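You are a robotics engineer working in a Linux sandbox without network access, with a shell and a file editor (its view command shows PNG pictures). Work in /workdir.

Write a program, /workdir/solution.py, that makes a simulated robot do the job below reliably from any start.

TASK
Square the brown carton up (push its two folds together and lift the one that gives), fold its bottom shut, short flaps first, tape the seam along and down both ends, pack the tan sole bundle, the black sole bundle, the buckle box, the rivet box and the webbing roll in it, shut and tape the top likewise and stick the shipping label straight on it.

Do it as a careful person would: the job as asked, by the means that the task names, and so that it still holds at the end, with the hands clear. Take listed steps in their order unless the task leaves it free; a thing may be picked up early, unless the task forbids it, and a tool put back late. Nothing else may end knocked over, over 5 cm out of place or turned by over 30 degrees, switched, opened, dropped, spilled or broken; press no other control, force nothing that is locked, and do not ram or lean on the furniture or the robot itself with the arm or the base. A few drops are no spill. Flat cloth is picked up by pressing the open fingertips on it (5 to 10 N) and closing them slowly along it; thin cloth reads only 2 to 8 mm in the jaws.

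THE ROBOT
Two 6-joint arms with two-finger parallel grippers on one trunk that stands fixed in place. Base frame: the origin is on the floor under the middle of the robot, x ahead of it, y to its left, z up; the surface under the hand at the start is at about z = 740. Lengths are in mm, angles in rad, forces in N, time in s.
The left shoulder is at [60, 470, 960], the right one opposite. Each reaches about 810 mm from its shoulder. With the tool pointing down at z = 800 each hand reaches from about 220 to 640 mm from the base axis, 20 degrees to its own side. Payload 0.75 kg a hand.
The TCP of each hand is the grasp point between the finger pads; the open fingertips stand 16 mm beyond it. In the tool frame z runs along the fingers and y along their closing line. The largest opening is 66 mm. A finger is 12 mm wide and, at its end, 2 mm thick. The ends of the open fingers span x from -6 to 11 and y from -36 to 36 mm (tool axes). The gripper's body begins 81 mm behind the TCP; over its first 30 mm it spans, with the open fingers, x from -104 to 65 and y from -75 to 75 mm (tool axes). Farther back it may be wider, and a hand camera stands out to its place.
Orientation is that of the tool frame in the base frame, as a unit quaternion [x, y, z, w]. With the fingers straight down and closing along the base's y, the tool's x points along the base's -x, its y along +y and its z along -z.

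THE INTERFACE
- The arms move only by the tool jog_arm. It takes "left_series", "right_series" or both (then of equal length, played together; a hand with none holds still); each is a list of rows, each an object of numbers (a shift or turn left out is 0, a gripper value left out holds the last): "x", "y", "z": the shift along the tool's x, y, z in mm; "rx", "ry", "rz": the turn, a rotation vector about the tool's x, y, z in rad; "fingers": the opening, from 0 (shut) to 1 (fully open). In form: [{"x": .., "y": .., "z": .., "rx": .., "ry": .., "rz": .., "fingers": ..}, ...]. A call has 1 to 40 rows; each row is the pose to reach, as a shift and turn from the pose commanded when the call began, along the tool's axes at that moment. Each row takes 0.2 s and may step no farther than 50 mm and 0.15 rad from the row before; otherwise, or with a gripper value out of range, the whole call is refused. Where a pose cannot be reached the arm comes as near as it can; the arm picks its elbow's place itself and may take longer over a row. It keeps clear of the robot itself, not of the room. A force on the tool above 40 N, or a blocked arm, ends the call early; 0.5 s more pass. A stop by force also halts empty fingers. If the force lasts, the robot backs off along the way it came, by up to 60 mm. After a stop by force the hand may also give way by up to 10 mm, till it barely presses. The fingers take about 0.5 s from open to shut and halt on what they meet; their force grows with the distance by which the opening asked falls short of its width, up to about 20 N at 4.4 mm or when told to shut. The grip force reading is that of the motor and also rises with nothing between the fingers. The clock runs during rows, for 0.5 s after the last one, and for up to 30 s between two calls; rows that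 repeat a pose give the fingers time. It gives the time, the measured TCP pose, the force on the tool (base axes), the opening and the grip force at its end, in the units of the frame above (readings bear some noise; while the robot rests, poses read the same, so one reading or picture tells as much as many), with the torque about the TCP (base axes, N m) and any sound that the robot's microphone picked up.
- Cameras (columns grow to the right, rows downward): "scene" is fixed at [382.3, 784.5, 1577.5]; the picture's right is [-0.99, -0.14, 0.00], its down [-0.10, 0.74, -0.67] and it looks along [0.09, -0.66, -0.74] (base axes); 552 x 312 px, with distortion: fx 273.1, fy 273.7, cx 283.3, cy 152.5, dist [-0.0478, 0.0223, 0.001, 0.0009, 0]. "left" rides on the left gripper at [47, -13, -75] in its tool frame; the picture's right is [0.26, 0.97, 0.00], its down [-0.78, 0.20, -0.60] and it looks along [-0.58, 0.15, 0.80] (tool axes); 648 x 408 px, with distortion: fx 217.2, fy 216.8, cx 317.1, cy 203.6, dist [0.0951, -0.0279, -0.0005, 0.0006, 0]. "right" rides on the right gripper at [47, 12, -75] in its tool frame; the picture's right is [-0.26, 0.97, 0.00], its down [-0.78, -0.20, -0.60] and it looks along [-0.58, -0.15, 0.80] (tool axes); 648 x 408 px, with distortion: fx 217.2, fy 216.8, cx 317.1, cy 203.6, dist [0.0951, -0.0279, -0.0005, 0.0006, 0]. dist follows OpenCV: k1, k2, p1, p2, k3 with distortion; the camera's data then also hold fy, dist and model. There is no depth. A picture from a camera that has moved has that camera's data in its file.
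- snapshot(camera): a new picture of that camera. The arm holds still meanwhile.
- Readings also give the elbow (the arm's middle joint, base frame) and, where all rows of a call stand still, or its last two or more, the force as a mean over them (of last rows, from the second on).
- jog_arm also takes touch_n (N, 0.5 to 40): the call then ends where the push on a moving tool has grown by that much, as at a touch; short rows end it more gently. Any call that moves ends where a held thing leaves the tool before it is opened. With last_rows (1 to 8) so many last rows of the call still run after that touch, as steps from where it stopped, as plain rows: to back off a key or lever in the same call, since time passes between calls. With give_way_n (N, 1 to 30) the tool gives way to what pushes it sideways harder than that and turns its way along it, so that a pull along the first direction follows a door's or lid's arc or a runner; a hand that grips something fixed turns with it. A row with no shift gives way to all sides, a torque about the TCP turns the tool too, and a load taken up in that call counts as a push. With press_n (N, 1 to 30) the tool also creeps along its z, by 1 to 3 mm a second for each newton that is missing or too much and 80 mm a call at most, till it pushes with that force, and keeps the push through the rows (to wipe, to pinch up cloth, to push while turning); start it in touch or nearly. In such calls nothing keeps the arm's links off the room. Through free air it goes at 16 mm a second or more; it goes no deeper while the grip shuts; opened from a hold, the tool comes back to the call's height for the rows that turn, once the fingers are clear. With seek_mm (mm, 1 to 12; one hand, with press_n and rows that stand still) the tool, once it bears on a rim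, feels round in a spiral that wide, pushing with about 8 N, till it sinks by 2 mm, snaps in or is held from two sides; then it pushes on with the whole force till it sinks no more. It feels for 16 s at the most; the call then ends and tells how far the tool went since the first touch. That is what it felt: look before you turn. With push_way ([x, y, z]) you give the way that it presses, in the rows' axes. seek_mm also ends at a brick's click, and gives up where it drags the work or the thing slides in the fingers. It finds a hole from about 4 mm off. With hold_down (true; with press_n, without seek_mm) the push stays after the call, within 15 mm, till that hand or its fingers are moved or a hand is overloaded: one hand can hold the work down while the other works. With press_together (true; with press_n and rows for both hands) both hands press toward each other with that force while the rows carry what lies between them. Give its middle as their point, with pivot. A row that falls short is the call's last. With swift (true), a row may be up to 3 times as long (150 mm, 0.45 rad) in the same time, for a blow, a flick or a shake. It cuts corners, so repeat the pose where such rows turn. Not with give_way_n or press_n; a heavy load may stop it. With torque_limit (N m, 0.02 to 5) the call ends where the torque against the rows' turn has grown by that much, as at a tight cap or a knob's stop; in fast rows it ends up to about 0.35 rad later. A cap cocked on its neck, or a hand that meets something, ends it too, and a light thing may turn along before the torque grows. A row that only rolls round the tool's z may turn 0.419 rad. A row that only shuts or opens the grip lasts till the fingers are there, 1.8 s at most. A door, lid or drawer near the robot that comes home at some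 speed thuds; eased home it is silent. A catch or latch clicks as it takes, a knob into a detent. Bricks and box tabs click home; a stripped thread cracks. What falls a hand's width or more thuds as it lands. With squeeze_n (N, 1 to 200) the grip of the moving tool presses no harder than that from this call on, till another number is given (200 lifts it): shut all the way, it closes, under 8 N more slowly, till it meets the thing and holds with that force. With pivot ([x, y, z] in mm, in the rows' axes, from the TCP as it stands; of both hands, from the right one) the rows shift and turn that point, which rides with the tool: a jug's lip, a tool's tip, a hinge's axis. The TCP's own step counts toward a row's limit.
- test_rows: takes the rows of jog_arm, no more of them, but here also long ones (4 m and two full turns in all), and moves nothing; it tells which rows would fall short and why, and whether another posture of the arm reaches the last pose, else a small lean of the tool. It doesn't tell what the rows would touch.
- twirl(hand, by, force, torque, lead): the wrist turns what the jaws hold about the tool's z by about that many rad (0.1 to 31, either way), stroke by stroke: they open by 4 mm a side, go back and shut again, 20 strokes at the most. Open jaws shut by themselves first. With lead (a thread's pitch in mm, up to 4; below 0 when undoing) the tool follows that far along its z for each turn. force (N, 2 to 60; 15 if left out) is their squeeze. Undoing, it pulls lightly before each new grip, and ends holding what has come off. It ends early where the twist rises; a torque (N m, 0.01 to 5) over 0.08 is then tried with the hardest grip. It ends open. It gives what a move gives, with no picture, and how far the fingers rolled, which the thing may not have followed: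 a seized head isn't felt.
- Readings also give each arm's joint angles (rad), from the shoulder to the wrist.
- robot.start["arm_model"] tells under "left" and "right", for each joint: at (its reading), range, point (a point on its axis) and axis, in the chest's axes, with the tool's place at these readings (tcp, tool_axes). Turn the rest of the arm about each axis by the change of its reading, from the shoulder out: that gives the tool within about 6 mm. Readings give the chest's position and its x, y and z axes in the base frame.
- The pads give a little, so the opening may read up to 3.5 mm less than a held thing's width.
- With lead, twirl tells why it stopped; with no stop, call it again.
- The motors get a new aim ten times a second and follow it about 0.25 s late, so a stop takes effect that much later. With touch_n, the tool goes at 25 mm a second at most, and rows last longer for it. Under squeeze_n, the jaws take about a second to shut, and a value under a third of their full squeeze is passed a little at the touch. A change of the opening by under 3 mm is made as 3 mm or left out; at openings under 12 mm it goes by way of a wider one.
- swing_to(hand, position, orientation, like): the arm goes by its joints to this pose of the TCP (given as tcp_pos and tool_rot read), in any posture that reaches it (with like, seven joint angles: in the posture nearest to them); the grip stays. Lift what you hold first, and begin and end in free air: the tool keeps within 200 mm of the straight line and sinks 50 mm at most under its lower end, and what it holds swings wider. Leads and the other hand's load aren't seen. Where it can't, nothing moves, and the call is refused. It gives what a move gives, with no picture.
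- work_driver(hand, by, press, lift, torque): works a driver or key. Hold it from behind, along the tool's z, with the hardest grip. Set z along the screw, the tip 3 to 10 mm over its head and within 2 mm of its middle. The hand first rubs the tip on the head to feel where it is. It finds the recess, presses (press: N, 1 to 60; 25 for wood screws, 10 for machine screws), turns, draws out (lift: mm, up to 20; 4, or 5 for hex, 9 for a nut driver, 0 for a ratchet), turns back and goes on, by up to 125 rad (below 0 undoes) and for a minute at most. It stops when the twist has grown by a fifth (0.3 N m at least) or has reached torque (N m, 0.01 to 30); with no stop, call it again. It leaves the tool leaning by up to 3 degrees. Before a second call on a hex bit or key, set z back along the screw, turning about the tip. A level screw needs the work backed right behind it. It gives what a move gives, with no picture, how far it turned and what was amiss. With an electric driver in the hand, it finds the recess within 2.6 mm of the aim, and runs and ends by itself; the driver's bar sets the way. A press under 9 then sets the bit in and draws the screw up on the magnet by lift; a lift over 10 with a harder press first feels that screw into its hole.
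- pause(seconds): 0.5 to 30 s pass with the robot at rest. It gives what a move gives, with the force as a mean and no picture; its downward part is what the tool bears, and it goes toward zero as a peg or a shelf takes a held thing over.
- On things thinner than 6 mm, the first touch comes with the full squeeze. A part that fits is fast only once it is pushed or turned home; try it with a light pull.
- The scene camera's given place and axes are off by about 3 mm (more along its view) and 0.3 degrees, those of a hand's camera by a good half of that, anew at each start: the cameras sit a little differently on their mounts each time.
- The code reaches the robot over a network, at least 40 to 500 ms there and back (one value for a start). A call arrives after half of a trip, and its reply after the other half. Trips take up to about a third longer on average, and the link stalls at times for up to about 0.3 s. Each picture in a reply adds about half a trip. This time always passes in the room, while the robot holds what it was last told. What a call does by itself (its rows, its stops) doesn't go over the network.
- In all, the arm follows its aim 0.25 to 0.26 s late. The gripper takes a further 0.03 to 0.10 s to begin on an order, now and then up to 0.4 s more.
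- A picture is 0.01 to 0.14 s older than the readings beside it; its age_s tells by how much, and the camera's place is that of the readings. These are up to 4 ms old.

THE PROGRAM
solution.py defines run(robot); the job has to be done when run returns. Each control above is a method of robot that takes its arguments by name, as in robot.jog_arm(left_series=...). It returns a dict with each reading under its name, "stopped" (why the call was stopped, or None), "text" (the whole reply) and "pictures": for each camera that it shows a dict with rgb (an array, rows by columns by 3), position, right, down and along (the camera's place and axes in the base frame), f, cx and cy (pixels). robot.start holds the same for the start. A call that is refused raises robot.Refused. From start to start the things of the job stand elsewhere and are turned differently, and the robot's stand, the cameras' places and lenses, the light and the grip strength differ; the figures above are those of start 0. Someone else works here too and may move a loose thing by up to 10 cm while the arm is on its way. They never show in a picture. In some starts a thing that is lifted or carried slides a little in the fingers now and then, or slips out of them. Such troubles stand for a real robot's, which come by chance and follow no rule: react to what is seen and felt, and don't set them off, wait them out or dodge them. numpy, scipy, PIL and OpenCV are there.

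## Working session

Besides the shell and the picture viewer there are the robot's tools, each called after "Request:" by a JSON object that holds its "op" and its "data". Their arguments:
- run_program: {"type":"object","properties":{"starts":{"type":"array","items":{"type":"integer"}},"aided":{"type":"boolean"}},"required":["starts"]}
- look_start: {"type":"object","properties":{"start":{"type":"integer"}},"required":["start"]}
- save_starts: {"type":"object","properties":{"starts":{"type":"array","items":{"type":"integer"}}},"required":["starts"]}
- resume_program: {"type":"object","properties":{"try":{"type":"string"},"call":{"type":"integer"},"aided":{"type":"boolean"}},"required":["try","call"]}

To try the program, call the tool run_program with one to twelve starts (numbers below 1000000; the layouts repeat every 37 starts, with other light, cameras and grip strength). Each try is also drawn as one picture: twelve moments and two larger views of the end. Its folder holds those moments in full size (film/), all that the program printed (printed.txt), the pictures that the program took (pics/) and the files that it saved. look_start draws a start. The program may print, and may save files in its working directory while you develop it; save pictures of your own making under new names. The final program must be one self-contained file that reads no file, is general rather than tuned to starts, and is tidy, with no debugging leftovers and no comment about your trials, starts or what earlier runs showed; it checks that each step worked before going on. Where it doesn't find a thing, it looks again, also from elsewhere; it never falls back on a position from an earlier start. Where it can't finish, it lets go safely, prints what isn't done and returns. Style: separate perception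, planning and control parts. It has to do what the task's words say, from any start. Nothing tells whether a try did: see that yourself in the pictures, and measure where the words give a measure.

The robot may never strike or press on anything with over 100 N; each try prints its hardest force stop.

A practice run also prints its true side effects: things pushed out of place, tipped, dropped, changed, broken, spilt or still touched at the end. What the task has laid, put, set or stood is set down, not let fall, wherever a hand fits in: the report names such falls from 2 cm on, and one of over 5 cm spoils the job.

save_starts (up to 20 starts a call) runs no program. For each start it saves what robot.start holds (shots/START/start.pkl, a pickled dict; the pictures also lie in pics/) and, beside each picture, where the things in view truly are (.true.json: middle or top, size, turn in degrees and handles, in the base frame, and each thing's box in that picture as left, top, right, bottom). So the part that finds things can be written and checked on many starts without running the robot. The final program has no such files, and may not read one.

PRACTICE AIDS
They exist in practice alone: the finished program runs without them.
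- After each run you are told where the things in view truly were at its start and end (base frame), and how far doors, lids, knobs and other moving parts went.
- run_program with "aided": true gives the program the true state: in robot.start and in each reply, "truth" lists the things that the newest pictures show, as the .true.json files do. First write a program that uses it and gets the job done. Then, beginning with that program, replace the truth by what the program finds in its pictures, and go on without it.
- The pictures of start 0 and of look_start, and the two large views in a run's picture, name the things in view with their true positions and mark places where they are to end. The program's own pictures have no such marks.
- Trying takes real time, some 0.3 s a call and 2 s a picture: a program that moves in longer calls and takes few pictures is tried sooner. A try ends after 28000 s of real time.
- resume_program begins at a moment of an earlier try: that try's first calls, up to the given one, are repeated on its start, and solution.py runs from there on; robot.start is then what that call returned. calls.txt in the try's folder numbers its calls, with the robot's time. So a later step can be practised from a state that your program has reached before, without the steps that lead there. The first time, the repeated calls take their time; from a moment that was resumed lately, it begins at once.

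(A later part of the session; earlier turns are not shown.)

```bash
cd /workdir && cat src/job.py
```

```text
# ======================================================================
# Looking
# ======================================================================

SURVEY = [(380, 400, 1060, 0, 0, 0), (400, 110, 950, 20, -90, -30), (500, 110, 890, 20, -30, -30), (400, 110, 890, 0, -120, 90),
          (350, 230, 890, 40, 0, 0), (500, 350, 950, 40, -30, 120), (350, 350, 890, 40, -150, 30)]
FROM_ABOVE = [(330, 80, 180), (260, 70, 90), (330, 72, 0), (400, 75, 270)]
FROM_THE_SIDES = [{'left': (380, 35, 85), 'right': (380, 30, 110)}, dict.fromkeys(SIDE, (450, 60, 130))]


def look_from(rig, side, target, distance, elevation, azimuth):
    arm = rig.arms[side]
    obstacles = rig.bench.obstacles() + rig.arms[OTHER[side]].boxes()
    rig.travel(side, lookout(side, target, distance, elevation, azimuth, obstacles, arm.load), None if arm.holds else 66)


def survey(rig):
    """Calibrate the arms and cameras on what lies on the table, and note where it lies."""
    views = []
    for left, right in zip(range(7), (0, 4, 5, 6, 1, 2, 3)):
        rig.move(leaning('left', *SURVEY[left]), leaning('right', *SURVEY[right]), free=True, fingers=66)
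        views += [rig.look(camera) for camera in ('left', 'right', 'scene')[:2 if left % 3 else 3]]
    rig.eyes.find_rolls(views)
    rig.calibrate(views, search_table(views), (24, 18, 12, 8, 5, 3))
    found = rig.calibrate(views, search_table(views), (12, 8, 5, 3))
    rig.bench = Bench(found)
    for side, board in rig.bench.boards.items():
        steep = []
        for way, ahead in zip(FROM_ABOVE, (0, 70)):
            look_from(rig, side, board[:3, 3] + (ahead, 0, 50), *way)
            steep.append(rig.look(side))
        found.update(search_things(steep, BELONGS[side], rig.bench, board[:3, 3]))
        views += steep
    found['flat'] = right_way_round(views, found['flat'])
    rig.bench = Bench(rig.calibrate(views, found, (8, 5, 3, 3)))
    for name in BELONGS['left'] + BELONGS['right']:
        if name not in rig.bench.places:
            look_for(rig, name)


def look_for(rig, name):
    """Search for a thing from above its board, and then from above the table between the boards."""
    bench = rig.bench
    side = 'left' if name in BELONGS['left'] else 'right'
    board, between_boards = bench.boards[side][:3, 3], vec(bench.carton.x, bench.carton.y + 170 * SIDE[side], TABLE_Z)
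    for middle, way in [(middle, way) for way in FROM_ABOVE for middle in (board, between_boards)]:
        with suppress(Trouble):
            look_from(rig, side, middle + vec(0, 0, 50), *way)
            found = search_things([rig.look(side)], [name], bench, middle)
            if found:
                return bench.places.update(found)
    raise Trouble(f'the {name} is not to be seen')


def home_in(rig, side, name, choose_grip, opening):
    """Bring a hand down to just above a thing, watching that thing on the way; returns the chosen cant and grip."""
    bench = rig.bench
    for heights in ((105, 45), (105, 45), (105, 65), (105,)):
        if name not in bench.places:
            look_for(rig, name)
        aimed, taking = bench.places[name], choose_grip()
        expect(taking is not None, f'the hand has no room to take the {name}')
        grip = taking[0] @ taking[1]
        rig.travel(side, shift(z=105) @ aimed @ grip, opening)
        for height in heights:
            rig.go(side, shift(z=height) @ bench.places[name] @ grip, speed=100, free=True)
            seen = refine([rig.look(side)], name, bench.places.pop(name))
            if seen is None:
                break
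            bench.places[name] = bench.grounded(name, seen)
            if np.linalg.norm((seen - aimed)[:3, 3]) > 15:
                break
        else:
            return taking
    raise Trouble(f'the {name} does not stay where it was seen')


def carton_views(rig, *sides):
    """Pictures from some hands and the fixed camera, with what the hands hold blanked."""
    held = [place(arm.pose, box) for arm in rig.arms.values() for box in arm.load]
    return [rig.look(camera).without(held) for camera in (*sides, 'scene')]


def inspect(rig):
    """Look at the carton from three sides, unless that was the last thing done; notes and returns how it stands."""
    bench = rig.bench
    if bench.seen_at == rig.reply['t']:
        return bench.carton
    for ways in FROM_THE_SIDES:
        for side, way in ways.items():
            look_from(rig, side, bench.carton.middle, *way)
        views = carton_views(rig, *SIDE)
        for expected in dict.fromkeys((bench.carton, bench.last_seen)):
            carton, agreement = find_carton([view.without(bench.things(*bench.packed)) for view in views], expected)
            if agreement > 0.58:
                bench.carton = bench.last_seen = carton
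                bench.views, bench.seen_at = views, rig.reply['t']
                return carton
    raise Trouble('the carton is not to be made out')


def confirm(rig, *sides):
    """Make sure from close by that the carton is still where it was seen."""
    for view in carton_views(rig, *sides):
        expect(card_share(view.without(rig.bench.things()), rig.bench.carton) > 0.6, 'the carton has moved')


# ======================================================================
# Handling
# ======================================================================

NO_PUSH = dict.fromkeys(SIDE, (0, 0, 0))


def make_way(rig, side, T):
    """Take a hand away if it is near where the other one is to go."""
    if gap(np.concatenate([hand_points(T, 66), hand_points(T @ shift(z=-55), 66)]), rig.arms[side].boxes()) < 30:
        rig.travel(side, home(side))


def approach(rig, poses, width):
    """Bring both hands, one after the other, to poses in free air beside the carton."""
    make_way(rig, 'right', poses['left'])
    for side in SIDE:
        rig.travel(side, poses[side], width)
    rig.settle(*SIDE)
    confirm(rig, *SIDE)


def pinch(rig, side, T, opening=30.0):
    """Go to a flap and shut the fingers on it."""
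    rig.travel(side, T @ shift(z=-52), opening)
    rig.settle(side)
    confirm(rig, side)
    rig.go(side, T, speed=80, free=True)
    rig.grip(**{side: 0})
    expect(1.2 < rig.arms[side].width < 6, f'the {side} hand has missed the flap')


def release(rig, *sides, opening=18.0, back=50.0):
    """Open the fingers and draw them back."""
    rig.set_down = {}
    rig.grip(**dict.fromkeys(sides, opening))
    rig.move(**{side: rig.arms[side].goal @ shift(z=-back) for side in sides}, speed=100, push=NO_PUSH)


def shift_flat(rig, goal, force=6.0):
    """Take the flat carton between the hands by two opposite edges and slide it to another place."""
    bench = rig.bench
    way, lifted = sliding_way(bench, goal)
    holds = ((-90, 25), (90, -25)) if lifted else [(turn, along) for turn in (0, -90, 90, 180) for along in (0, -35, 35, -75, -110)]
    shares = [{side: [(side, *hold, lean) for lean in (0, 20, -20, 35, -35)] for side in SIDE} for hold in holds]
    hands = choose_both(shares, lambda option: [edge_hook(option[0], stage, *option[1:]) for stage in way],
                        [bench.obstacles('carton')] * len(way), dict.fromkeys(SIDE, 66), 10, 'shift the carton')

    def both(stages, off=0.0, up=0.0):
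        return {side: [shift(z=up) @ edge_hook(side, stage, *hands[side][1:], off) for stage in stages] for side in SIDE}

    def pushes(stage):
        return {side: place(rz(stage.yaw + hands[side][1]), (0, -SIDE[side] * force, 0)) for side in SIDE}

    def at(stage, off, up):
        return {side: poses[0] for side, poses in both([stage], off, up).items()}

    approach(rig, at(way[0], 10, 40), 66)
    rig.move(**at(way[0], 10, 16), speed=80, free=True)
    rig.rehearse(at(way[0], 12, 3), at(way[0], 5, 0))
    rig.move(**at(way[0], -1, 0), speed=15)
    rig.move(**at(way[0], -1, 0), push=pushes(way[0]))
    for stage in way:
        bench.carton, rig.set_down = stage, at(stage, -1, 0)
        rig.move(**at(stage, -1, 48 * lifted), speed=60, push=pushes(stage))
        expect(np.linalg.norm(rig.arms['left'].lag + rig.arms['right'].lag) < 24, 'the flat carton has caught on something')
    rig.set_down = {}
    rig.move(**at(goal, -1, 0), speed=30)
    rig.move(**at(goal, 7, 0), speed=40, push=NO_PUSH)
    rig.move(**at(goal, 8, 40))


def open_tube(rig):
    """Push the two folds together, lift the right one, and bend the tube far past square so that it stays open."""
    tube, left, right = rig.bench.carton, rig.arms['left'], rig.arms['right']
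    slide, shear = np.clip((tube.y + 170) / 138, 0.5, 1), max(tube.shear, 2)
    C = tube.frame @ shift(y=slide * WIDTH * (1 - cos(shear)))

    def hooks(back_off, up=0.0):
        return {side: shift(z=up) @ T for side, T in zip(SIDE, opening_stage(C, shear, heights, slide, back_off))}

    def span():
        return np.linalg.norm(place(left.pose, (0, 33, TIP)) - place(right.pose, (0, -33, TIP)))

    def follow(angles, forces, speed, rows=2):
        for angle, force in zip(angles, forces):
            if angle >= shear:
                L, R, way = opening_stage(C, angle, heights, slide)
                rig.move(L, R, speed=speed, rows=rows, push={'left': -force * way * (1, 1, 0), 'right': force * way})

    wide = np.clip(hook_room(rig.bench, tube), 7, 13)
    for heights in ((2, 8.5), (1.5, 10), (1, 7), (3, 8.5)):
        approach(rig, hooks(wide, 40), 66)
        rig.move(**hooks(wide, 16), speed=80, free=True)
        rig.rehearse(hooks(wide, 3), hooks(5))
        rig.move(**hooks(-1.5), speed=12)
        follow((shear,), (8,), 10, rows=5)
        before = span()
        if abs(before - np.hypot(LENGTH + WIDTH * cos(shear), WIDTH * sin(shear))) < 8:
            follow((4, 6, 10, 13, 16, 23, 30), (12, 16, 18, 18, 17, 16, 15), 40)
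            if shear > 15 or before - 25 < span() < before - 3:
                break
            follow((16, 10, shear), (12, 10, 4), 40)
        rig.move(**{side: [hooks(5)[side], hooks(wide, 40)[side]] for side in SIDE}, speed=40, push=NO_PUSH)
    else:
        raise Trouble('neither fold gives')
    follow((45, 60, 72, 82), (15, 14, 12, 10), 60)
    C = C @ shift(y=9 - slide * WIDTH * (1 - cos(82)))
    lean = choose('right', range(0, 31, 6), lambda lean: [notch(C, angle, lean) for angle in (96, 115, 134)], [], 66,
                  what='bend the tube')

    def lean_on(angle, down, across, **other_hand):
        pushes = {'right': place(rz(tube.yaw), (0, across, -down)), **dict.fromkeys(other_hand, (0, 0, 0))}
        rig.move(right=notch(C, angle, lean), **other_hand, speed=50, rows=3, push=pushes)

    lean_on(88, 20, 7)
    lean_on(96, 20, 6, left=shift(*place(rz(tube.yaw), (0, 12, 4))) @ left.goal @ shift(z=-25))
    rig.bench.carton = Tube(*C[:2, 3], tube.yaw, 96)
    rig.travel('left', home('left'))
    rig.bench.carton = rig.bench.carton.changed(shear=56)
    for stage in ((106, 16, 4), (118, 12, 3), (134, 11, 2)):
        lean_on(*stage)
    rig.wait(5)
    for stage in ((115, 8, 1), (95, 6, 1), (75, 4, 1), (60, 2, 0), (48, 0, 0)):
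        lean_on(*stage)
    rig.go('right', [shift(y=-10, z=up) @ right.goal for up in (15, 90)], free=True)


def stand_carton(rig, spot):
    """Take the empty carton by a long flap and stand it where another one stands; a lying tube opens further as it hangs."""
    bench, carton = rig.bench, rig.bench.carton
    lying = isinstance(carton, Tube)
    hanging = carton.changed(shear=max(carton.shear, 80)) if lying else carton
    goal = spot.changed(carton.flaps, shear=hanging.shear)

    def way(option):
        name, grip, swerve = option
        about = shift(*place(inv(hanging.crease(name)), hanging.middle))
        start, end = (stage.crease(name) @ about for stage in (carton, goal))
        high = shift(z=930 - start[2, 3] if lying else 15) @ start, shift(z=45 if lying else 15) @ end
        stages = [turned(between(*high, share, 0), swerve * sin(180 * share)) for share in np.linspace(0, 1, 16 if lying else 4)]
        return [on_flap(carton, name, ry(-9 * lying) @ grip)] + [T @ inv(about) @ ry(carton.flaps[name]) @ grip
                                                                 for T in stages + [shift(z=8) @ end, shift(z=-2) @ end]]

    def checked(option):
        poses = way(option)
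        return [poses[0] @ shift(z=-52), *poses, poses[-1] @ shift(z=-50)]

    def grips(side):
        return [(name, grip, SIDE[side] * (tilt - 15) * lying) for tilt in (25, 35, 15, 45, 55) for name in (('back',) if lying else LONG)
                for along in ((45, 15, -15, -45) if lying else (0,)) for grip in flap_grips(carton, name, side, along * SIDE[side], 44, (tilt,))]

    obstacles = [bench.obstacles()] * 2 + [bench.obstacles('carton')] * 19
    side, option = choose_hand({side: grips(side) for side in ('right', 'left')}, checked, obstacles, 54, 'take the carton')
    poses = way(option)
    rig.travel(OTHER[side], home(OTHER[side]))
    pinch(rig, side, poses[0], 54 if lying else 40)
    rig.set_down = {side: poses[1::-1]}
    rig.go(side, poses[1:-2], speed=120, free=True)
    rig.set_down, bench.carton = {side: poses[-2:]}, goal
    expect(rig.arms[side].width > 1.2, 'the carton has slipped from the fingers')
    rig.go(side, poses[-2], speed=50)
    rig.go(side, poses[-1], speed=25)
    release(rig, side, opening=30)


def bend(rig, angles, rest, force, alongs=(0,), width=0.0):
    """Push the long flaps, one with each hand, to some angles in turn; they are expected to come to rest at `rest`."""
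    carton = rig.bench.carton
    strokes = list(zip([carton.flaps] + [dict.fromkeys(LONG, angle) for angle in angles], angles))

    def stroke(start, end, shares):
        way = np.sign(end - start['front'])
        return [(carton.changed({name: start[name] + k * (end - start[name]) for name in LONG}), way) for k in shares]

    def pose(stage, option, off=0.0):
        (bent, way), (name, along, pointing) = stage, option
        along += place(inv(carton.crease(name)), carton.middle)[1]
        return pressing(bent, name, bent.flaps[name], pointing, way, along, off=off, width=width)

    def both(stages, off=0.0):
        return {side: [pose(stage, hands[side], off)[0] for stage in stages] for side in SIDE}

    checked = [stage for start, end in strokes for stage in stroke(start, end, (0, 0.5, 1))]
    shares = [{side: [(name, along, T) for T in (astride() if width else pointings((15, 30, 45)))] for side, name in zip(SIDE, order)}
              for along in alongs for order in (LONG, LONG[::-1])]
    hands = choose_both(shares, lambda option: [pose(stage, option, 14)[0] for stage in checked],
                        [rig.bench.obstacles('carton') + bent.solids() for bent, _ in checked],
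                        dict.fromkeys(SIDE, width), what='bend the flaps')
    approach(rig, {side: pose(checked[0], hands[side], 14)[0] for side in SIDE}, width)
    for start, end in strokes:
        stages = stroke(start, end, np.linspace(0, 1, 5))
        rig.move(**both(stages[:1]), speed=40, push=NO_PUSH)
        rig.move(**both(stages[1:]), speed=60, push={side: force * pose(stages[-1], hands[side])[1] for side in SIDE})
< truncated lines 304-506 >
...], 0, what='draw back'))


def steady(rig, T):
    """Bring the shut right hand in from the side and hold the carton down with it."""
    rig.travel('right', shift(*rig.bench.carton.rim[:3, :3] @ (0, -30, 50)) @ T, 0)
    hold_down(rig, [shift(z=12) @ T, T])


class Taping:
    """Runs the gun up the right end, along the seam and down the left end while the right hand holds the carton.

    The tape rips audibly as it comes off the roll and snaps as it is cut."""

    WALL, TOP = LENGTH / 2 + CARD + ROLLER, ROLLER + 2.5

    def __init__(self, rig):
        self.rig, self.bench, self.rim = rig, rig.bench, rig.bench.carton.rim

    def at(self, along, height, lean):
        return self.rim @ gun_at(along, height, lean) @ inv(self.rig.arms['left'].held)

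    def lag(self):
        """How far the roller is from where it was sent, in the rim's frame."""
        arm = self.rig.arms['left']
        return ((arm.pose - arm.goal) @ arm.held)[:3, 3] @ self.rim[:3, :3]

    def roll(self, stations, speed, forward=0.0, up=0.0):
        """Take the roller through (along, height, lean) with a push; returns what was heard."""
        self.rig.go('left', [self.at(*station) for station in stations], speed=speed,
                    push={'left': self.rim[:3, :3] @ (forward, 0, up)})
        return self.rig.reply['text']

    def press_on_end(self, along, height, lean, forward, up=0.0):
        """Set the roller on an end wall and go on until tape comes off; returns how far along that was."""
        self.roll([(along, height, lean)], 20)
        for along in along + np.sign(forward) * vec(0, 4, 8):
            if 'rip' in self.roll([(along, height, lean)], 20, forward, up):
                break
        return along

    def shut_flaps(self):
        above, *way = holding_shut(self.bench)
        self.rig.travel('right', above, 66)
        self.rig.settle('right')
        confirm(self.rig, 'right')
        hold_down(self.rig, way)
        expect(self.rig.arms['right'].lag[2] < 6, 'the long flaps do not go down')
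        self.bench.carton = self.bench.carton.changed(dict.fromkeys(WALLS, 90.0))

    def up(self):
        self.rig.travel('left', self.at(-150, -43, 0))
        self.rig.go('left', self.at(-138, -43, 0), speed=40, free=True)
        self.rig.settle('left')
        wall = self.press_on_end(-self.WALL, -43, 0, 9)
        self.roll([(wall, -20, 0)], 30, 9, 2)
        self.roll([(wall, 2, 0)], 30, 6, 2)
        self.roll([(-121, 12, 2), (-112, 18, 4)], 25, 2)
        for along in (-96, -84):
            self.roll([(along, 19, 5)], 30)
            self.roll([(along, self.TOP, 5)], 25, 0, -9)
            self.roll([(-70, self.TOP, 5)], 30, 0, -10)
            if self.lag()[0] > -18:
                return
            self.roll([(-108, 24, 5)], 40)
        raise Trouble('the roller does not get over the edge')

    def along(self):
        passing = [box for along in (-75, -20, 40) for box in boxes_of('gun', self.rim @ gun_at(along, 14, 8))]
        beside = choose('right', steadying(self.bench.carton), lambda T: [T], self.bench.obstacles() + passing, 0, 20, 'hold the carton')
        lift_off(self.rig, ((10, -120, 25), (-15, -120, 20), (-40, -115, 15)))
        steady(self.rig, beside)
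        self.roll([(0, self.TOP, 10), (90, self.TOP, 35)], 50, 0, -9)
        self.roll([(108, self.TOP, 60)], 30, 0, -8)

    def down(self):
        self.roll([(120, 11, 74)], 25, 0, -5)
        for wall in self.WALL + vec(0, 10, 20):
            self.roll([(wall + 8, 6, 77), (wall + 8, -12, 77)], 30)
            if self.lag()[2] < 12:
                break
        wall = self.press_on_end(wall, -12, 77, -10, -2)
        self.roll([(wall, -36, 77)], 15, -10, -2)
        low = -38 - np.clip(self.lag()[2], 0, 12)
        self.roll([(wall, low, 77)], 15, -10, -2)
        self.roll([(wall, low, 50)], 40, -5)
        for lean in (42, 37, 32, 27):
            wall += np.clip(self.lag()[0] + 9, -10, 0)
            if 'snap' in self.roll([(wall + 0.4 * (44 - lean), low - 1, lean)], 25, -6):
                break
        self.roll([(self.WALL + 32, low - 1, lean)], 40)

    def run(self):
        for stage in (self.shut_flaps, self.up, self.along, self.down):
            stage()
        lift_off(self.rig)


def peel_label(rig):
    """Pinch the label's loose end and draw it off its feeder."""
    bench, arm = rig.bench, rig.arms['left']
    seen = None
    if 'label' in bench.places:
        look_from(rig, 'left', bench.places['label'][:3, 3], 190, 70, 180)
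        seen = refine([rig.look('left')], 'label', bench.places.pop('label'))
    if seen is None:
        look_for(rig, 'label')
    bench.feeder = E = bench.places.setdefault('label', seen)
    rig.travel('left', E @ LABEL_GRIP @ shift(z=-45), 24)
    rig.settle('left')
    rig.go('left', E @ LABEL_GRIP, speed=40, free=True)
    rig.settle('left')
    rig.grip(left=0)
    arm.carry('label', inv(LABEL_GRIP) @ shift(-44) @ ry(24) @ shift(44))
    del bench.places['label']
    rig.go('left', [E @ shift(back, 0, up) @ LABEL_GRIP for back, up in ((-15, 4), (-35, 12), (-55, 30), (-70, 55), (-70, 100))],
           speed=30)


def lay_label(rig):
    """Set the hanging label's free end on the carton's top, lay the rest down after it and slip the fingers out."""
    carton, arm = rig.bench.carton, rig.arms['left']
    rig.travel('left', label_at(carton, -25, 115, 20))
    rig.go('left', label_at(carton, -25, 100, 20), free=True)
    rig.settle('left')
    confirm(rig, 'right')
    rig.go('left', [label_at(carton, *station) for station in ((-25, 78, 20), (-37, 60, 20), (-48, 38, 20), (-54, 22, 22), (-56, 12, 24))],
           speed=30)
    arm.carry()
    rig.go('left', label_at(carton, -56, 17, 24), fingers=14, rows=4)
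    rig.go('left', label_at(carton, -76, 17, 24), speed=20)
    rig.go('left', label_at(carton, -100, 30, 24), speed=30)


def wipe_label(rig, label, force=5.0):
    """Stroke the label down with the shut fingertips, from its middle towards its ends, while the carton is held."""
    lanes = [[(0, across), (way * 52, across)] for across in (0, 15, -15, 30, -30) for way in (1, -1)]

    def pose(pointing, spot, off=0.0):
        return touching(pointing, place(label, (*spot, 0)), vec(0, 0, -1), off)

    beside = choose('right', steadying(rig.bench.carton), lambda T: [T], rig.bench.obstacles(), 0, 20, 'hold the carton')
    pointing = choose('left', pointings((0, 15, 30)), lambda pointing: [pose(pointing, lane[1], 12) for lane in lanes[-4:]],
                      rig.bench.obstacles() + hand_boxes(beside, 16), 0, what='wipe the label')
    make_way(rig, 'left', beside)
    steady(rig, beside)
    rig.travel('left', pose(pointing, (0, 0), 25), 0)
    rig.go('left', pose(pointing, (0, 0)), speed=30)
    rig.go('left', pose(pointing, (0, 0)), push={'left': (0, 0, -force)})
    rig.go('left', [pose(pointing, spot) for lane in lanes for spot in (*lane, lane[0])], speed=70)
    rig.go('left', pose(pointing, lanes[-1][0], 30), speed=60, push=NO_PUSH)
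    lift_off(rig)


# ======================================================================
# The job.  Each step begins with a look, so that it can be taken up again after trouble.
# ======================================================================

def square_up(rig):
    bench = rig.bench
    tube = inspect(rig) if rig.again else bench.carton
    if isinstance(tube, Tube) and tube.shear < 40:
        for _ in range(4):
            goal = opening_place(bench, tube)
            if tube.shear > 8 or tube.near(goal, 18, 8) and hook_room(bench, tube) > min(5, hook_room(bench, goal) - 4):
                break
            shift_flat(rig, goal)
            tube = inspect(rig)
        open_tube(rig)
        expect(inspect(rig).shear > 35, 'the tube has fallen flat again')
    if isinstance(bench.carton, Tube):
        stand_carton(rig, folding_place(bench, Carton(0, 0, 0, 80)))
        expect(not isinstance(inspect(rig), Tube), 'the carton has not been stood up')


def put_in_place(rig, spot, suits=lambda carton: True):
    """See to it that the open carton stands at a place."""
    for _ in range(2):
        if not (inspect(rig).near(spot, 12, 6) and suits(rig.bench.carton)):
            stand_carton(rig, spot)


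def longs_folded(carton):
    """Whether the long flaps lean in far enough to keep the short ones down."""
    least, most = sorted(carton.flaps[name] for name in LONG)
    return least > 10 and most > 28


def take_to_taping(rig):
    """See to it that the long flaps are folded and the carton stands where the gun can follow its seam."""
    for last in (False, False, True):
        carton = inspect(rig)
        goal = taping_place(rig.bench, carton)
        if longs_folded(carton) and carton.near(goal, 25, 8) and gun_reaches(carton):
            return
        expect(not last, 'the long flaps do not stay folded')
        fold_long_flaps(rig, goal)


def fold_shut(rig):
    bench = rig.bench
    if max(inspect(rig).flaps[name] for name in LONG) < 25 and not bench.packed:
        put_in_place(rig, folding_place(bench, bench.carton))
    for name in SHORT:
        flaps = inspect(rig).flaps
        if flaps[name] < 50:
            if rig.again or not all(-14 < flaps[long] < (3 if bench.packed else 9) for long in LONG):
                bend(rig, (20, -15), -4, 4, width=54)
                if inspect(rig).legs:
                    put_in_place(rig, folding_place(bench, bench.carton))
            rig.again = False
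            fold_short_flap(rig, name)
            expect(inspect(rig).flaps[name] > 50, f'the {name} short flap has sprung back')
    take_to_taping(rig)


def bare_spots(rig):
    """How many places along the seam and down its ends show no tape, and how many show some."""
    carton = inspect(rig)
    contrasts = tape_contrasts(rig.bench.views, carton)
    return np.sum(contrasts < 0.09), np.sum(contrasts > 0.2)


def is_shut(rig):
    return min(inspect(rig).flaps[name] for name in LONG) > 75 and bare_spots(rig)[1] > 1


def tape_seam(rig):
    bench = rig.bench
    for _ in range(2):
        if not is_shut(rig):
            bench.carton = bench.carton.changed({name: min(bench.carton.flaps[name], 52) for name in LONG})
            take_to_taping(rig)
            if min(inspect(rig).flaps[name] for name in LONG) < 47:
                bend(rig, (92,), 51, 7, (35, -35))
            expect(gun_reaches(inspect(rig)), 'the carton has turned out of reach of the gun')
        elif not bare_spots(rig)[0]:
            return
        if not rig.arms['left'].holds:
            pick_up(rig, 'left', 'gun', lambda: (np.eye(4), GUN_GRIP), 46, 200)
        check_gun(rig)
        Taping(rig).run()
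        put_back(rig, 'left')
    expect(is_shut(rig), 'the tape does not hold the seam')
    if bare_spots(rig)[0]:
        print('Not done: the tape seems to leave a part of a seam bare')


def turn_over(rig):
    carton = inspect(rig)
    if carton.legs:
        spot = packing_place(rig.bench)
        flip(rig, [spot] + [free_place(rig.bench, spot, (x, -45, yaw)) for yaw in (90, 102, 114) for x in (380, 420)])
        expect(not inspect(rig).legs, 'the carton has not been turned over')


def open_wide(rig):
    put_in_place(rig, packing_place(rig.bench), partial(packing_room, rig.bench))
    if max(inspect(rig).flaps[name] for name in LONG) > -32:
        bend(rig, (-80,), -41, 6, width=36)
        expect(max(inspect(rig).flaps[name] for name in LONG) < -28, 'the long flaps have sprung back')


def pack(rig, name):
    bench = rig.bench

    def choose_grip():
        return packing_grip(bench, name, bench.carton)[0]

    if rig.again:
        inspect(rig)
    if name in bench.places and not choose_grip():
        open_wide(rig)
    rig.travel('left', home('left'))
    if not rig.arms['right'].holds:
        if name in bench.taken and name not in bench.places and is_packed(rig, name):
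            return
        pick_up(rig, 'right', name, choose_grip, 66, 12)
    put_in(rig)
    expect(is_packed(rig, name), f'the {name} is not to be seen in the carton')


def label_on_top(rig):
    """The label's pose on the carton's top, or None."""
    carton = inspect(rig)
    return refine(rig.bench.views, 'label', carton.rim @ shift(-5, LABEL_ACROSS - 2, CARD / 2), (16, 10, 6, 3))


def stick_label(rig):
    label = label_on_top(rig)
    if label is None:
        if not rig.arms['left'].holds:
            peel_label(rig)
        lay_label(rig)
        label = label_on_top(rig)
    expect(label is not None, 'the label is not on the carton')
    wipe_label(rig, label)
    label = label_on_top(rig)
    if label is None or abs(wrap(heading(label) - rig.bench.carton.yaw, 180)) > 6:
        print('Not done: the label does not seem to be straight')


def clear_hands(rig):
    for side in SIDE:
        rig.travel(side, home(side))


def recover(rig):
    """After trouble: set down what the hands hold, but for the label, and draw them back.

    The gun leaves first while the carton is still held, for the tape may be uncut."""
    way_down, rig.set_down = rig.set_down, {}
    if way_down and rig.arms['left'].holds == 'gun':
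        with suppress(Trouble):
            rig.travel('left', rig.arms['left'].resting)
    with suppress(Trouble):
        if len(way_down) < 2:
            rig.move(**{side: arm.goal for side, arm in rig.arms.items()}, push={side: (0, 0, 0) for side in SIDE if side not in way_down})
        if way_down:
            rig.move(**way_down, speed=60, push=NO_PUSH if len(way_down) == 1 else None)
    for side, arm in reversed(rig.arms.items()):
        with suppress(Trouble):
            if arm.holds not in (None, 'label'):
                rig.wait(1.5)
                if arm.width > 12:
                    put_back(rig, side)
                    continue
                arm.carry()
            if not arm.holds:
                release(rig, side, opening=min(66, arm.width + 16))


STEPS = [('finding the things', survey), ('squaring the carton up', square_up), ('folding the bottom shut', fold_shut),
         ('taping the bottom', tape_seam), ('turning the carton over', turn_over), ('opening the top wide', open_wide),
         *[(f'packing the {name}', partial(pack, name=name)) for name in GOODS],
         ('shutting the top', fold_shut), ('taping the top', tape_seam), ('sticking the label on', stick_label)]


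def carry_out(rig, step, tries=4):
    for attempt in range(tries):
        try:
            rig.again = attempt > 0
            step(rig)
            return True
        except Trouble as trouble:
            print(f'Trouble: {trouble}')
            recover(rig)
    return False


def run(robot):
    rig = Rig(robot)
    for done, (_, step) in enumerate(STEPS):
        if not carry_out(rig, step):
            print('Not done:', ', '.join(what for what, _ in STEPS[done:]))
            break
    if rig.bench:
        carry_out(rig, clear_hands)
```

```bash
cd /workdir && sed -n 300,510p src/job.py
```

```text
    for start, end in strokes:
        stages = stroke(start, end, np.linspace(0, 1, 5))
        rig.move(**both(stages[:1]), speed=40, push=NO_PUSH)
        rig.move(**both(stages[1:]), speed=60, push={side: force * pose(stages[-1], hands[side])[1] for side in SIDE})
        rig.wait(2.5)
    rig.bench.carton = carton.changed(dict.fromkeys(LONG, rest))
    back = [(bent, stages[0][1]) for bent, _ in stroke(dict.fromkeys(LONG, end), rest, (0.5, 1))]
    rig.move(**both(back, 10), speed=90, push=NO_PUSH)


def fold_short_flap(rig, name):
    """Bend a short flap well in while the other hand steadies the carton by its front flap."""
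    bench, carton, holder = rig.bench, rig.bench.carton, OTHER[name]
    grip = choose(holder, [on_flap(carton, 'front', G) for G in flap_grips(carton, 'front', holder, 60, 50, (35, 50))],
                  lambda T: [T @ shift(z=-55), T], bench.obstacles(), 30, what='hold the front flap')
    near, start = towards_end(carton, name, 'front'), carton.flaps[name]
    strokes = [(np.maximum(angles, start), force) for angles, force in (((start, 15, 30), 4), ((50, 70), 6), ((90, 110, 128), 10))]

    def pose(option, angle, off=0.0):
        """While the push is still sideways it is given high up and close to the front wall, or it would shear the tube."""
        tilt, roll = option
        pointing = rx(roll) @ ry(SIDE[name] * tilt) @ tool((0, 0, 0), (0, 0, -1), (0, -1, 0))
        along, radius = np.interp(angle, (50, 100), (56, 32)), np.interp(angle, (50, 90), (64, 52))
        return pressing(carton, name, angle, pointing, 1, near * along, radius, off)

    pointing = choose(name, [(tilt, roll) for tilt in (15, 30, 45) for roll in (18, 12)],
                      lambda option: [pose(option, angle)[0] for angles, _ in strokes for angle in angles],
                      bench.obstacles(name) + hand_boxes(grip, 0), 0, what='fold its short flap')
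    make_way(rig, name, grip)
    pinch(rig, holder, grip)
    rig.travel(name, pose(pointing, start, 20)[0], 0)
    rig.settle(name)
    for angles, force in strokes:
        rig.go(name, [pose(pointing, angle)[0] for angle in angles], speed=60, push={name: force * pose(pointing, angles[-1])[1]})
    rig.wait(2.5)
    rig.go(name, [pose(pointing, angle, off)[0] for angle, off in ((105, 0), (80, 0), (70, 15))], speed=90, push=NO_PUSH)
    release(rig, holder)
    bench.carton = carton.changed({name: 73.0}, shear=88.0)


def fold_long_flaps(rig, goal):
    """Hold the short flaps down, fold the long ones over them, and take the carton by them to another place."""
    bench, carton = rig.bench, rig.bench.carton
    way = [carried(carton, goal, share) for share in np.linspace(0, 1, 7)[1:]]
    first, grips, wedging = plan_long_flaps(bench, way)
    second, angles = OTHER[first], {side: grips[side][1] for side in SIDE}

    def rolled(side, angle=None, stage=carton, lift=0.0):
        return shift(z=lift) @ on_flap(stage, LONG_FLAP[side], grips[side][0], angle)

    def roll(side, start, end, stage=carton):
        rig.go(side, [rolled(side, angle, stage) for angle in np.linspace(start, end, int(abs(end - start) / 15) + 2)[1:]], speed=60)

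    make_way(rig, second, rolled(first))
    pinch(rig, first, rolled(first))
    over = min(45, angles[first])
    if wedging:
        rig.travel(second, wedge(carton, *wedging, 60), 56)
        rig.go(second, wedge(carton, *wedging, 32), free=True)
        rig.settle(second)
        rig.go(second, wedge(carton, *wedging, -18), speed=40)
        roll(first, carton.flaps[LONG_FLAP[first]], over)
        rig.go(second, wedge(carton, *wedging, 70), speed=100, fingers=40)
    roll(first, over, angles[first])
    bench.carton = carton.changed({LONG_FLAP[first]: angles[first], 'left': 85, 'right': 85})
    pinch(rig, second, rolled(second), 44)
    roll(second, carton.flaps[LONG_FLAP[second]], angles[second])
    rig.set_down = {side: rolled(side, angles[side]) for side in SIDE}
    rig.move(**{side: rolled(side, angles[side], lift=10) for side in SIDE}, speed=40,
             push=dict.fromkeys(SIDE, (0, 0, 0.5 if carton.legs else 3.0)))
    rig.move(**{side: [rolled(side, angles[side], stage, 10) for stage in way] for side in SIDE}, speed=100)
    rig.set_down, bench.carton = {}, goal.changed({'front': 37, 'back': 37, 'left': 85, 'right': 85})
    rig.move(**{side: rolled(side, angles[side], goal) for side in SIDE}, speed=40, push=NO_PUSH)
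    halfway = max(40, angles[second])
    roll(second, angles[second], halfway, goal)
    for side, angle in ((first, angles[first]), (second, halfway)):
        furthest, letting_go = grips[side][2:]
        roll(side, angle, furthest, goal)
        rig.wait(2)
        roll(side, furthest, letting_go, goal)
        release(rig, side, opening=22, back=40)


def flip(rig, goals, force=8.0):
    """Take the carton between the hands by two opposite corners, roll it half a turn and stand it on its taped bottom."""
    bench, carton = rig.bench, rig.bench.carton
    plans = []
    for goal in goals:
        plans.append((goal, *plan_flip(bench, carton, goal)))
        if plans[-1][-1] > 0.35:
            break
    goal, stages, hands, comfort = max(plans, key=lambda plan: plan[-1])
    expect(comfort > 0, 'the hands have no room to turn the carton over')
    start, end = stages[0][0], stages[-1][0]

    def both(stages, off=0.0):
        return {side: [flipping(carton, stage, hands[side], off) for stage in stages] for side in SIDE}

    def pushes(stage):
        return {side: -SIDE[side] * force * stage[0][:3, 0] + vec(0, 0, 0.6) for side in SIDE}

    approach(rig, {side: poses[0] for side, poses in both(stages[:1], 30).items()}, 66)
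    rig.move(**both(stages[:1]), speed=40)
    rig.move(**both(stages[:1]), push=pushes(stages[0]))
    expect(abs((rig.arms['left'].lag - rig.arms['right'].lag) @ start[:3, 0]) < 18, 'the hands have missed the corners')
    for k in (2, 4, 6, 8):
        rig.set_down = both(stages[k - 1::-1] if k < 6 else stages[k - 1:])
        bench.carton = carton if k < 6 else goal
        rig.move(**both(stages[k - 1:k + 1]), speed=100, push=pushes(stages[k]))
    rig.set_down = both(stages[-1:])
    rig.move(**both([(shift(z=12) @ end, 180)]), speed=80)
    rig.set_down = {}
    rig.move(**both([(shift(z=-2) @ end, 180)]), speed=25)
    rig.move(**both(stages[-1:], 30), speed=60, push=NO_PUSH)


def pick_up(rig, side, name, choose_grip, opening, squeeze):
    bench, arm = rig.bench, rig.arms[side]
    cant, grip = home_in(rig, side, name, choose_grip, opening)
    origin = bench.taken.get(name, bench.places[name])
    (T, *way_up), way_back = ([lying @ cant @ grip, *lifting_way(bench, name, lying @ cant, grip)] for lying in (bench.places[name], origin))
    rig.go(side, shift(z=30) @ T, speed=60, free=True)
    rig.settle(side)
    rig.go(side, T, speed=60, free=True)
    expect(np.linalg.norm(arm.lag) < 9 and arm.force[2] < 14, f'the fingers have landed on the {name}')
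    rig.grip(squeeze, **{side: 0})
    expect(17 < arm.width < (27 if name == 'gun' else 62), f'the fingers have missed the {name}')
    arm.carry(name, inv(grip), way_back)
    bench.taken[name] = origin
    del bench.places[name]
    rig.go(side, way_up, speed=60)


def check_gun(rig):
    """See with the right camera how the gun sits in the left hand, and allow for it if it has slid."""
    arm, views = rig.arms['left'], []
    expect(arm.width > 15, 'the gun has slipped from the fingers')
    for way in ((300, 15, 118), (330, 20, 95)):
        look_from(rig, 'right', place(arm.pose @ arm.held, (-130, 45, 0)), *way)
        views.append(rig.look('right'))
        seen = gun_in_hand(views, arm.pose @ arm.held)
        if seen is not None and np.all(np.abs((inv(seen) @ arm.pose @ arm.held)[:3, 3]) < (7, 5, 8)):
            return
    expect(seen is not None or rig.again, 'the gun has twisted in the fingers')
    if seen is not None:
        arm.carry('gun', inv(arm.pose) @ seen, [T @ arm.held @ inv(seen) @ arm.pose for T in arm.way_up])


def put_back(rig, side):
    """Lay the gun, or one of the goods, down where it was first taken from."""
    arm = rig.arms[side]
    T, *way_up = arm.way_up
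    rig.travel(side, way_up[-1])
    rig.settle(side)
    rig.go(side, [*way_up[:0:-1], shift(z=8) @ T], speed=60)
    rig.go(side, shift(z=-3) @ T, speed=20)
    rig.bench.places[arm.holds] = rig.bench.taken.pop(arm.holds)
    arm.carry()
    rig.go(side, T, rows=2)
    rig.grip(**{side: min(66, arm.width + 24)})
    rig.go(side, shift(z=50) @ T, speed=80)


def put_in(rig):
    """Lower what the right hand holds into the carton until it bears on something, and let it go."""
    bench, arm, name = rig.bench, rig.arms['right'], rig.arms['right'].holds
    above, *way, put = packing_way(bench, name, inv(arm.held))
    rig.travel('right', above)
    rig.settle('right')
    confirm(rig, 'right')
    rig.go('right', way[0], speed=100, free=True)
    for T in (between(*way, 0.5), way[1], put):
        rig.go('right', T, speed=40)
        if arm.lag[2] > 8:
            break
    expect(arm.width > 15, f'the {name} has slipped from the fingers')
    arm.carry()
    rig.grip(right=min(66, arm.width + 14))
    rig.go('right', [T @ shift(z=-25), above], free=True)


def is_packed(rig, name):
    """Look into the carton for one of the goods, and note it if it is there."""
    bench = rig.bench
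    for way in (None, *FROM_ABOVE[:2]):
        if way:
            look_from(rig, 'right', bench.carton.rim[:3, 3], *way)
        if lies_in(rig.look('right'), bench.carton, name):
            bench.packed[name] = inv(bench.carton.rim) @ slot(bench.carton, name)
            return True
    return False


def hold_down(rig, way, force=17.0):
    """Lean on the carton's top with the right fingertips, so that it does not slide."""
    T = way[-1]
    rig.set_down = {'right': [shift(z=8) @ T, shift(z=60) @ T]}
    rig.go('right', way, speed=35)
    rig.go('right', T, push={'right': (0, 0, -force)})


def lift_off(rig, ways=((0, -30, 50),)):
    """Take the right hand off the carton and on by one of some shifts in the rim's frame."""
    T, rig.set_down = rig.arms['right'].goal, {}
    rig.go('right', shift(z=8) @ T, speed=40, push=NO_PUSH)
    ends = [shift(*rig.bench.carton.rim[:3, :3] @ way) @ T for way in ways]
    rig.go('right', choose('right', ends, lambda end: [end], [], 0, what='draw back'))


def steady(rig, T):
    """Bring the shut right hand in from the side and hold the carton down with it."""
```

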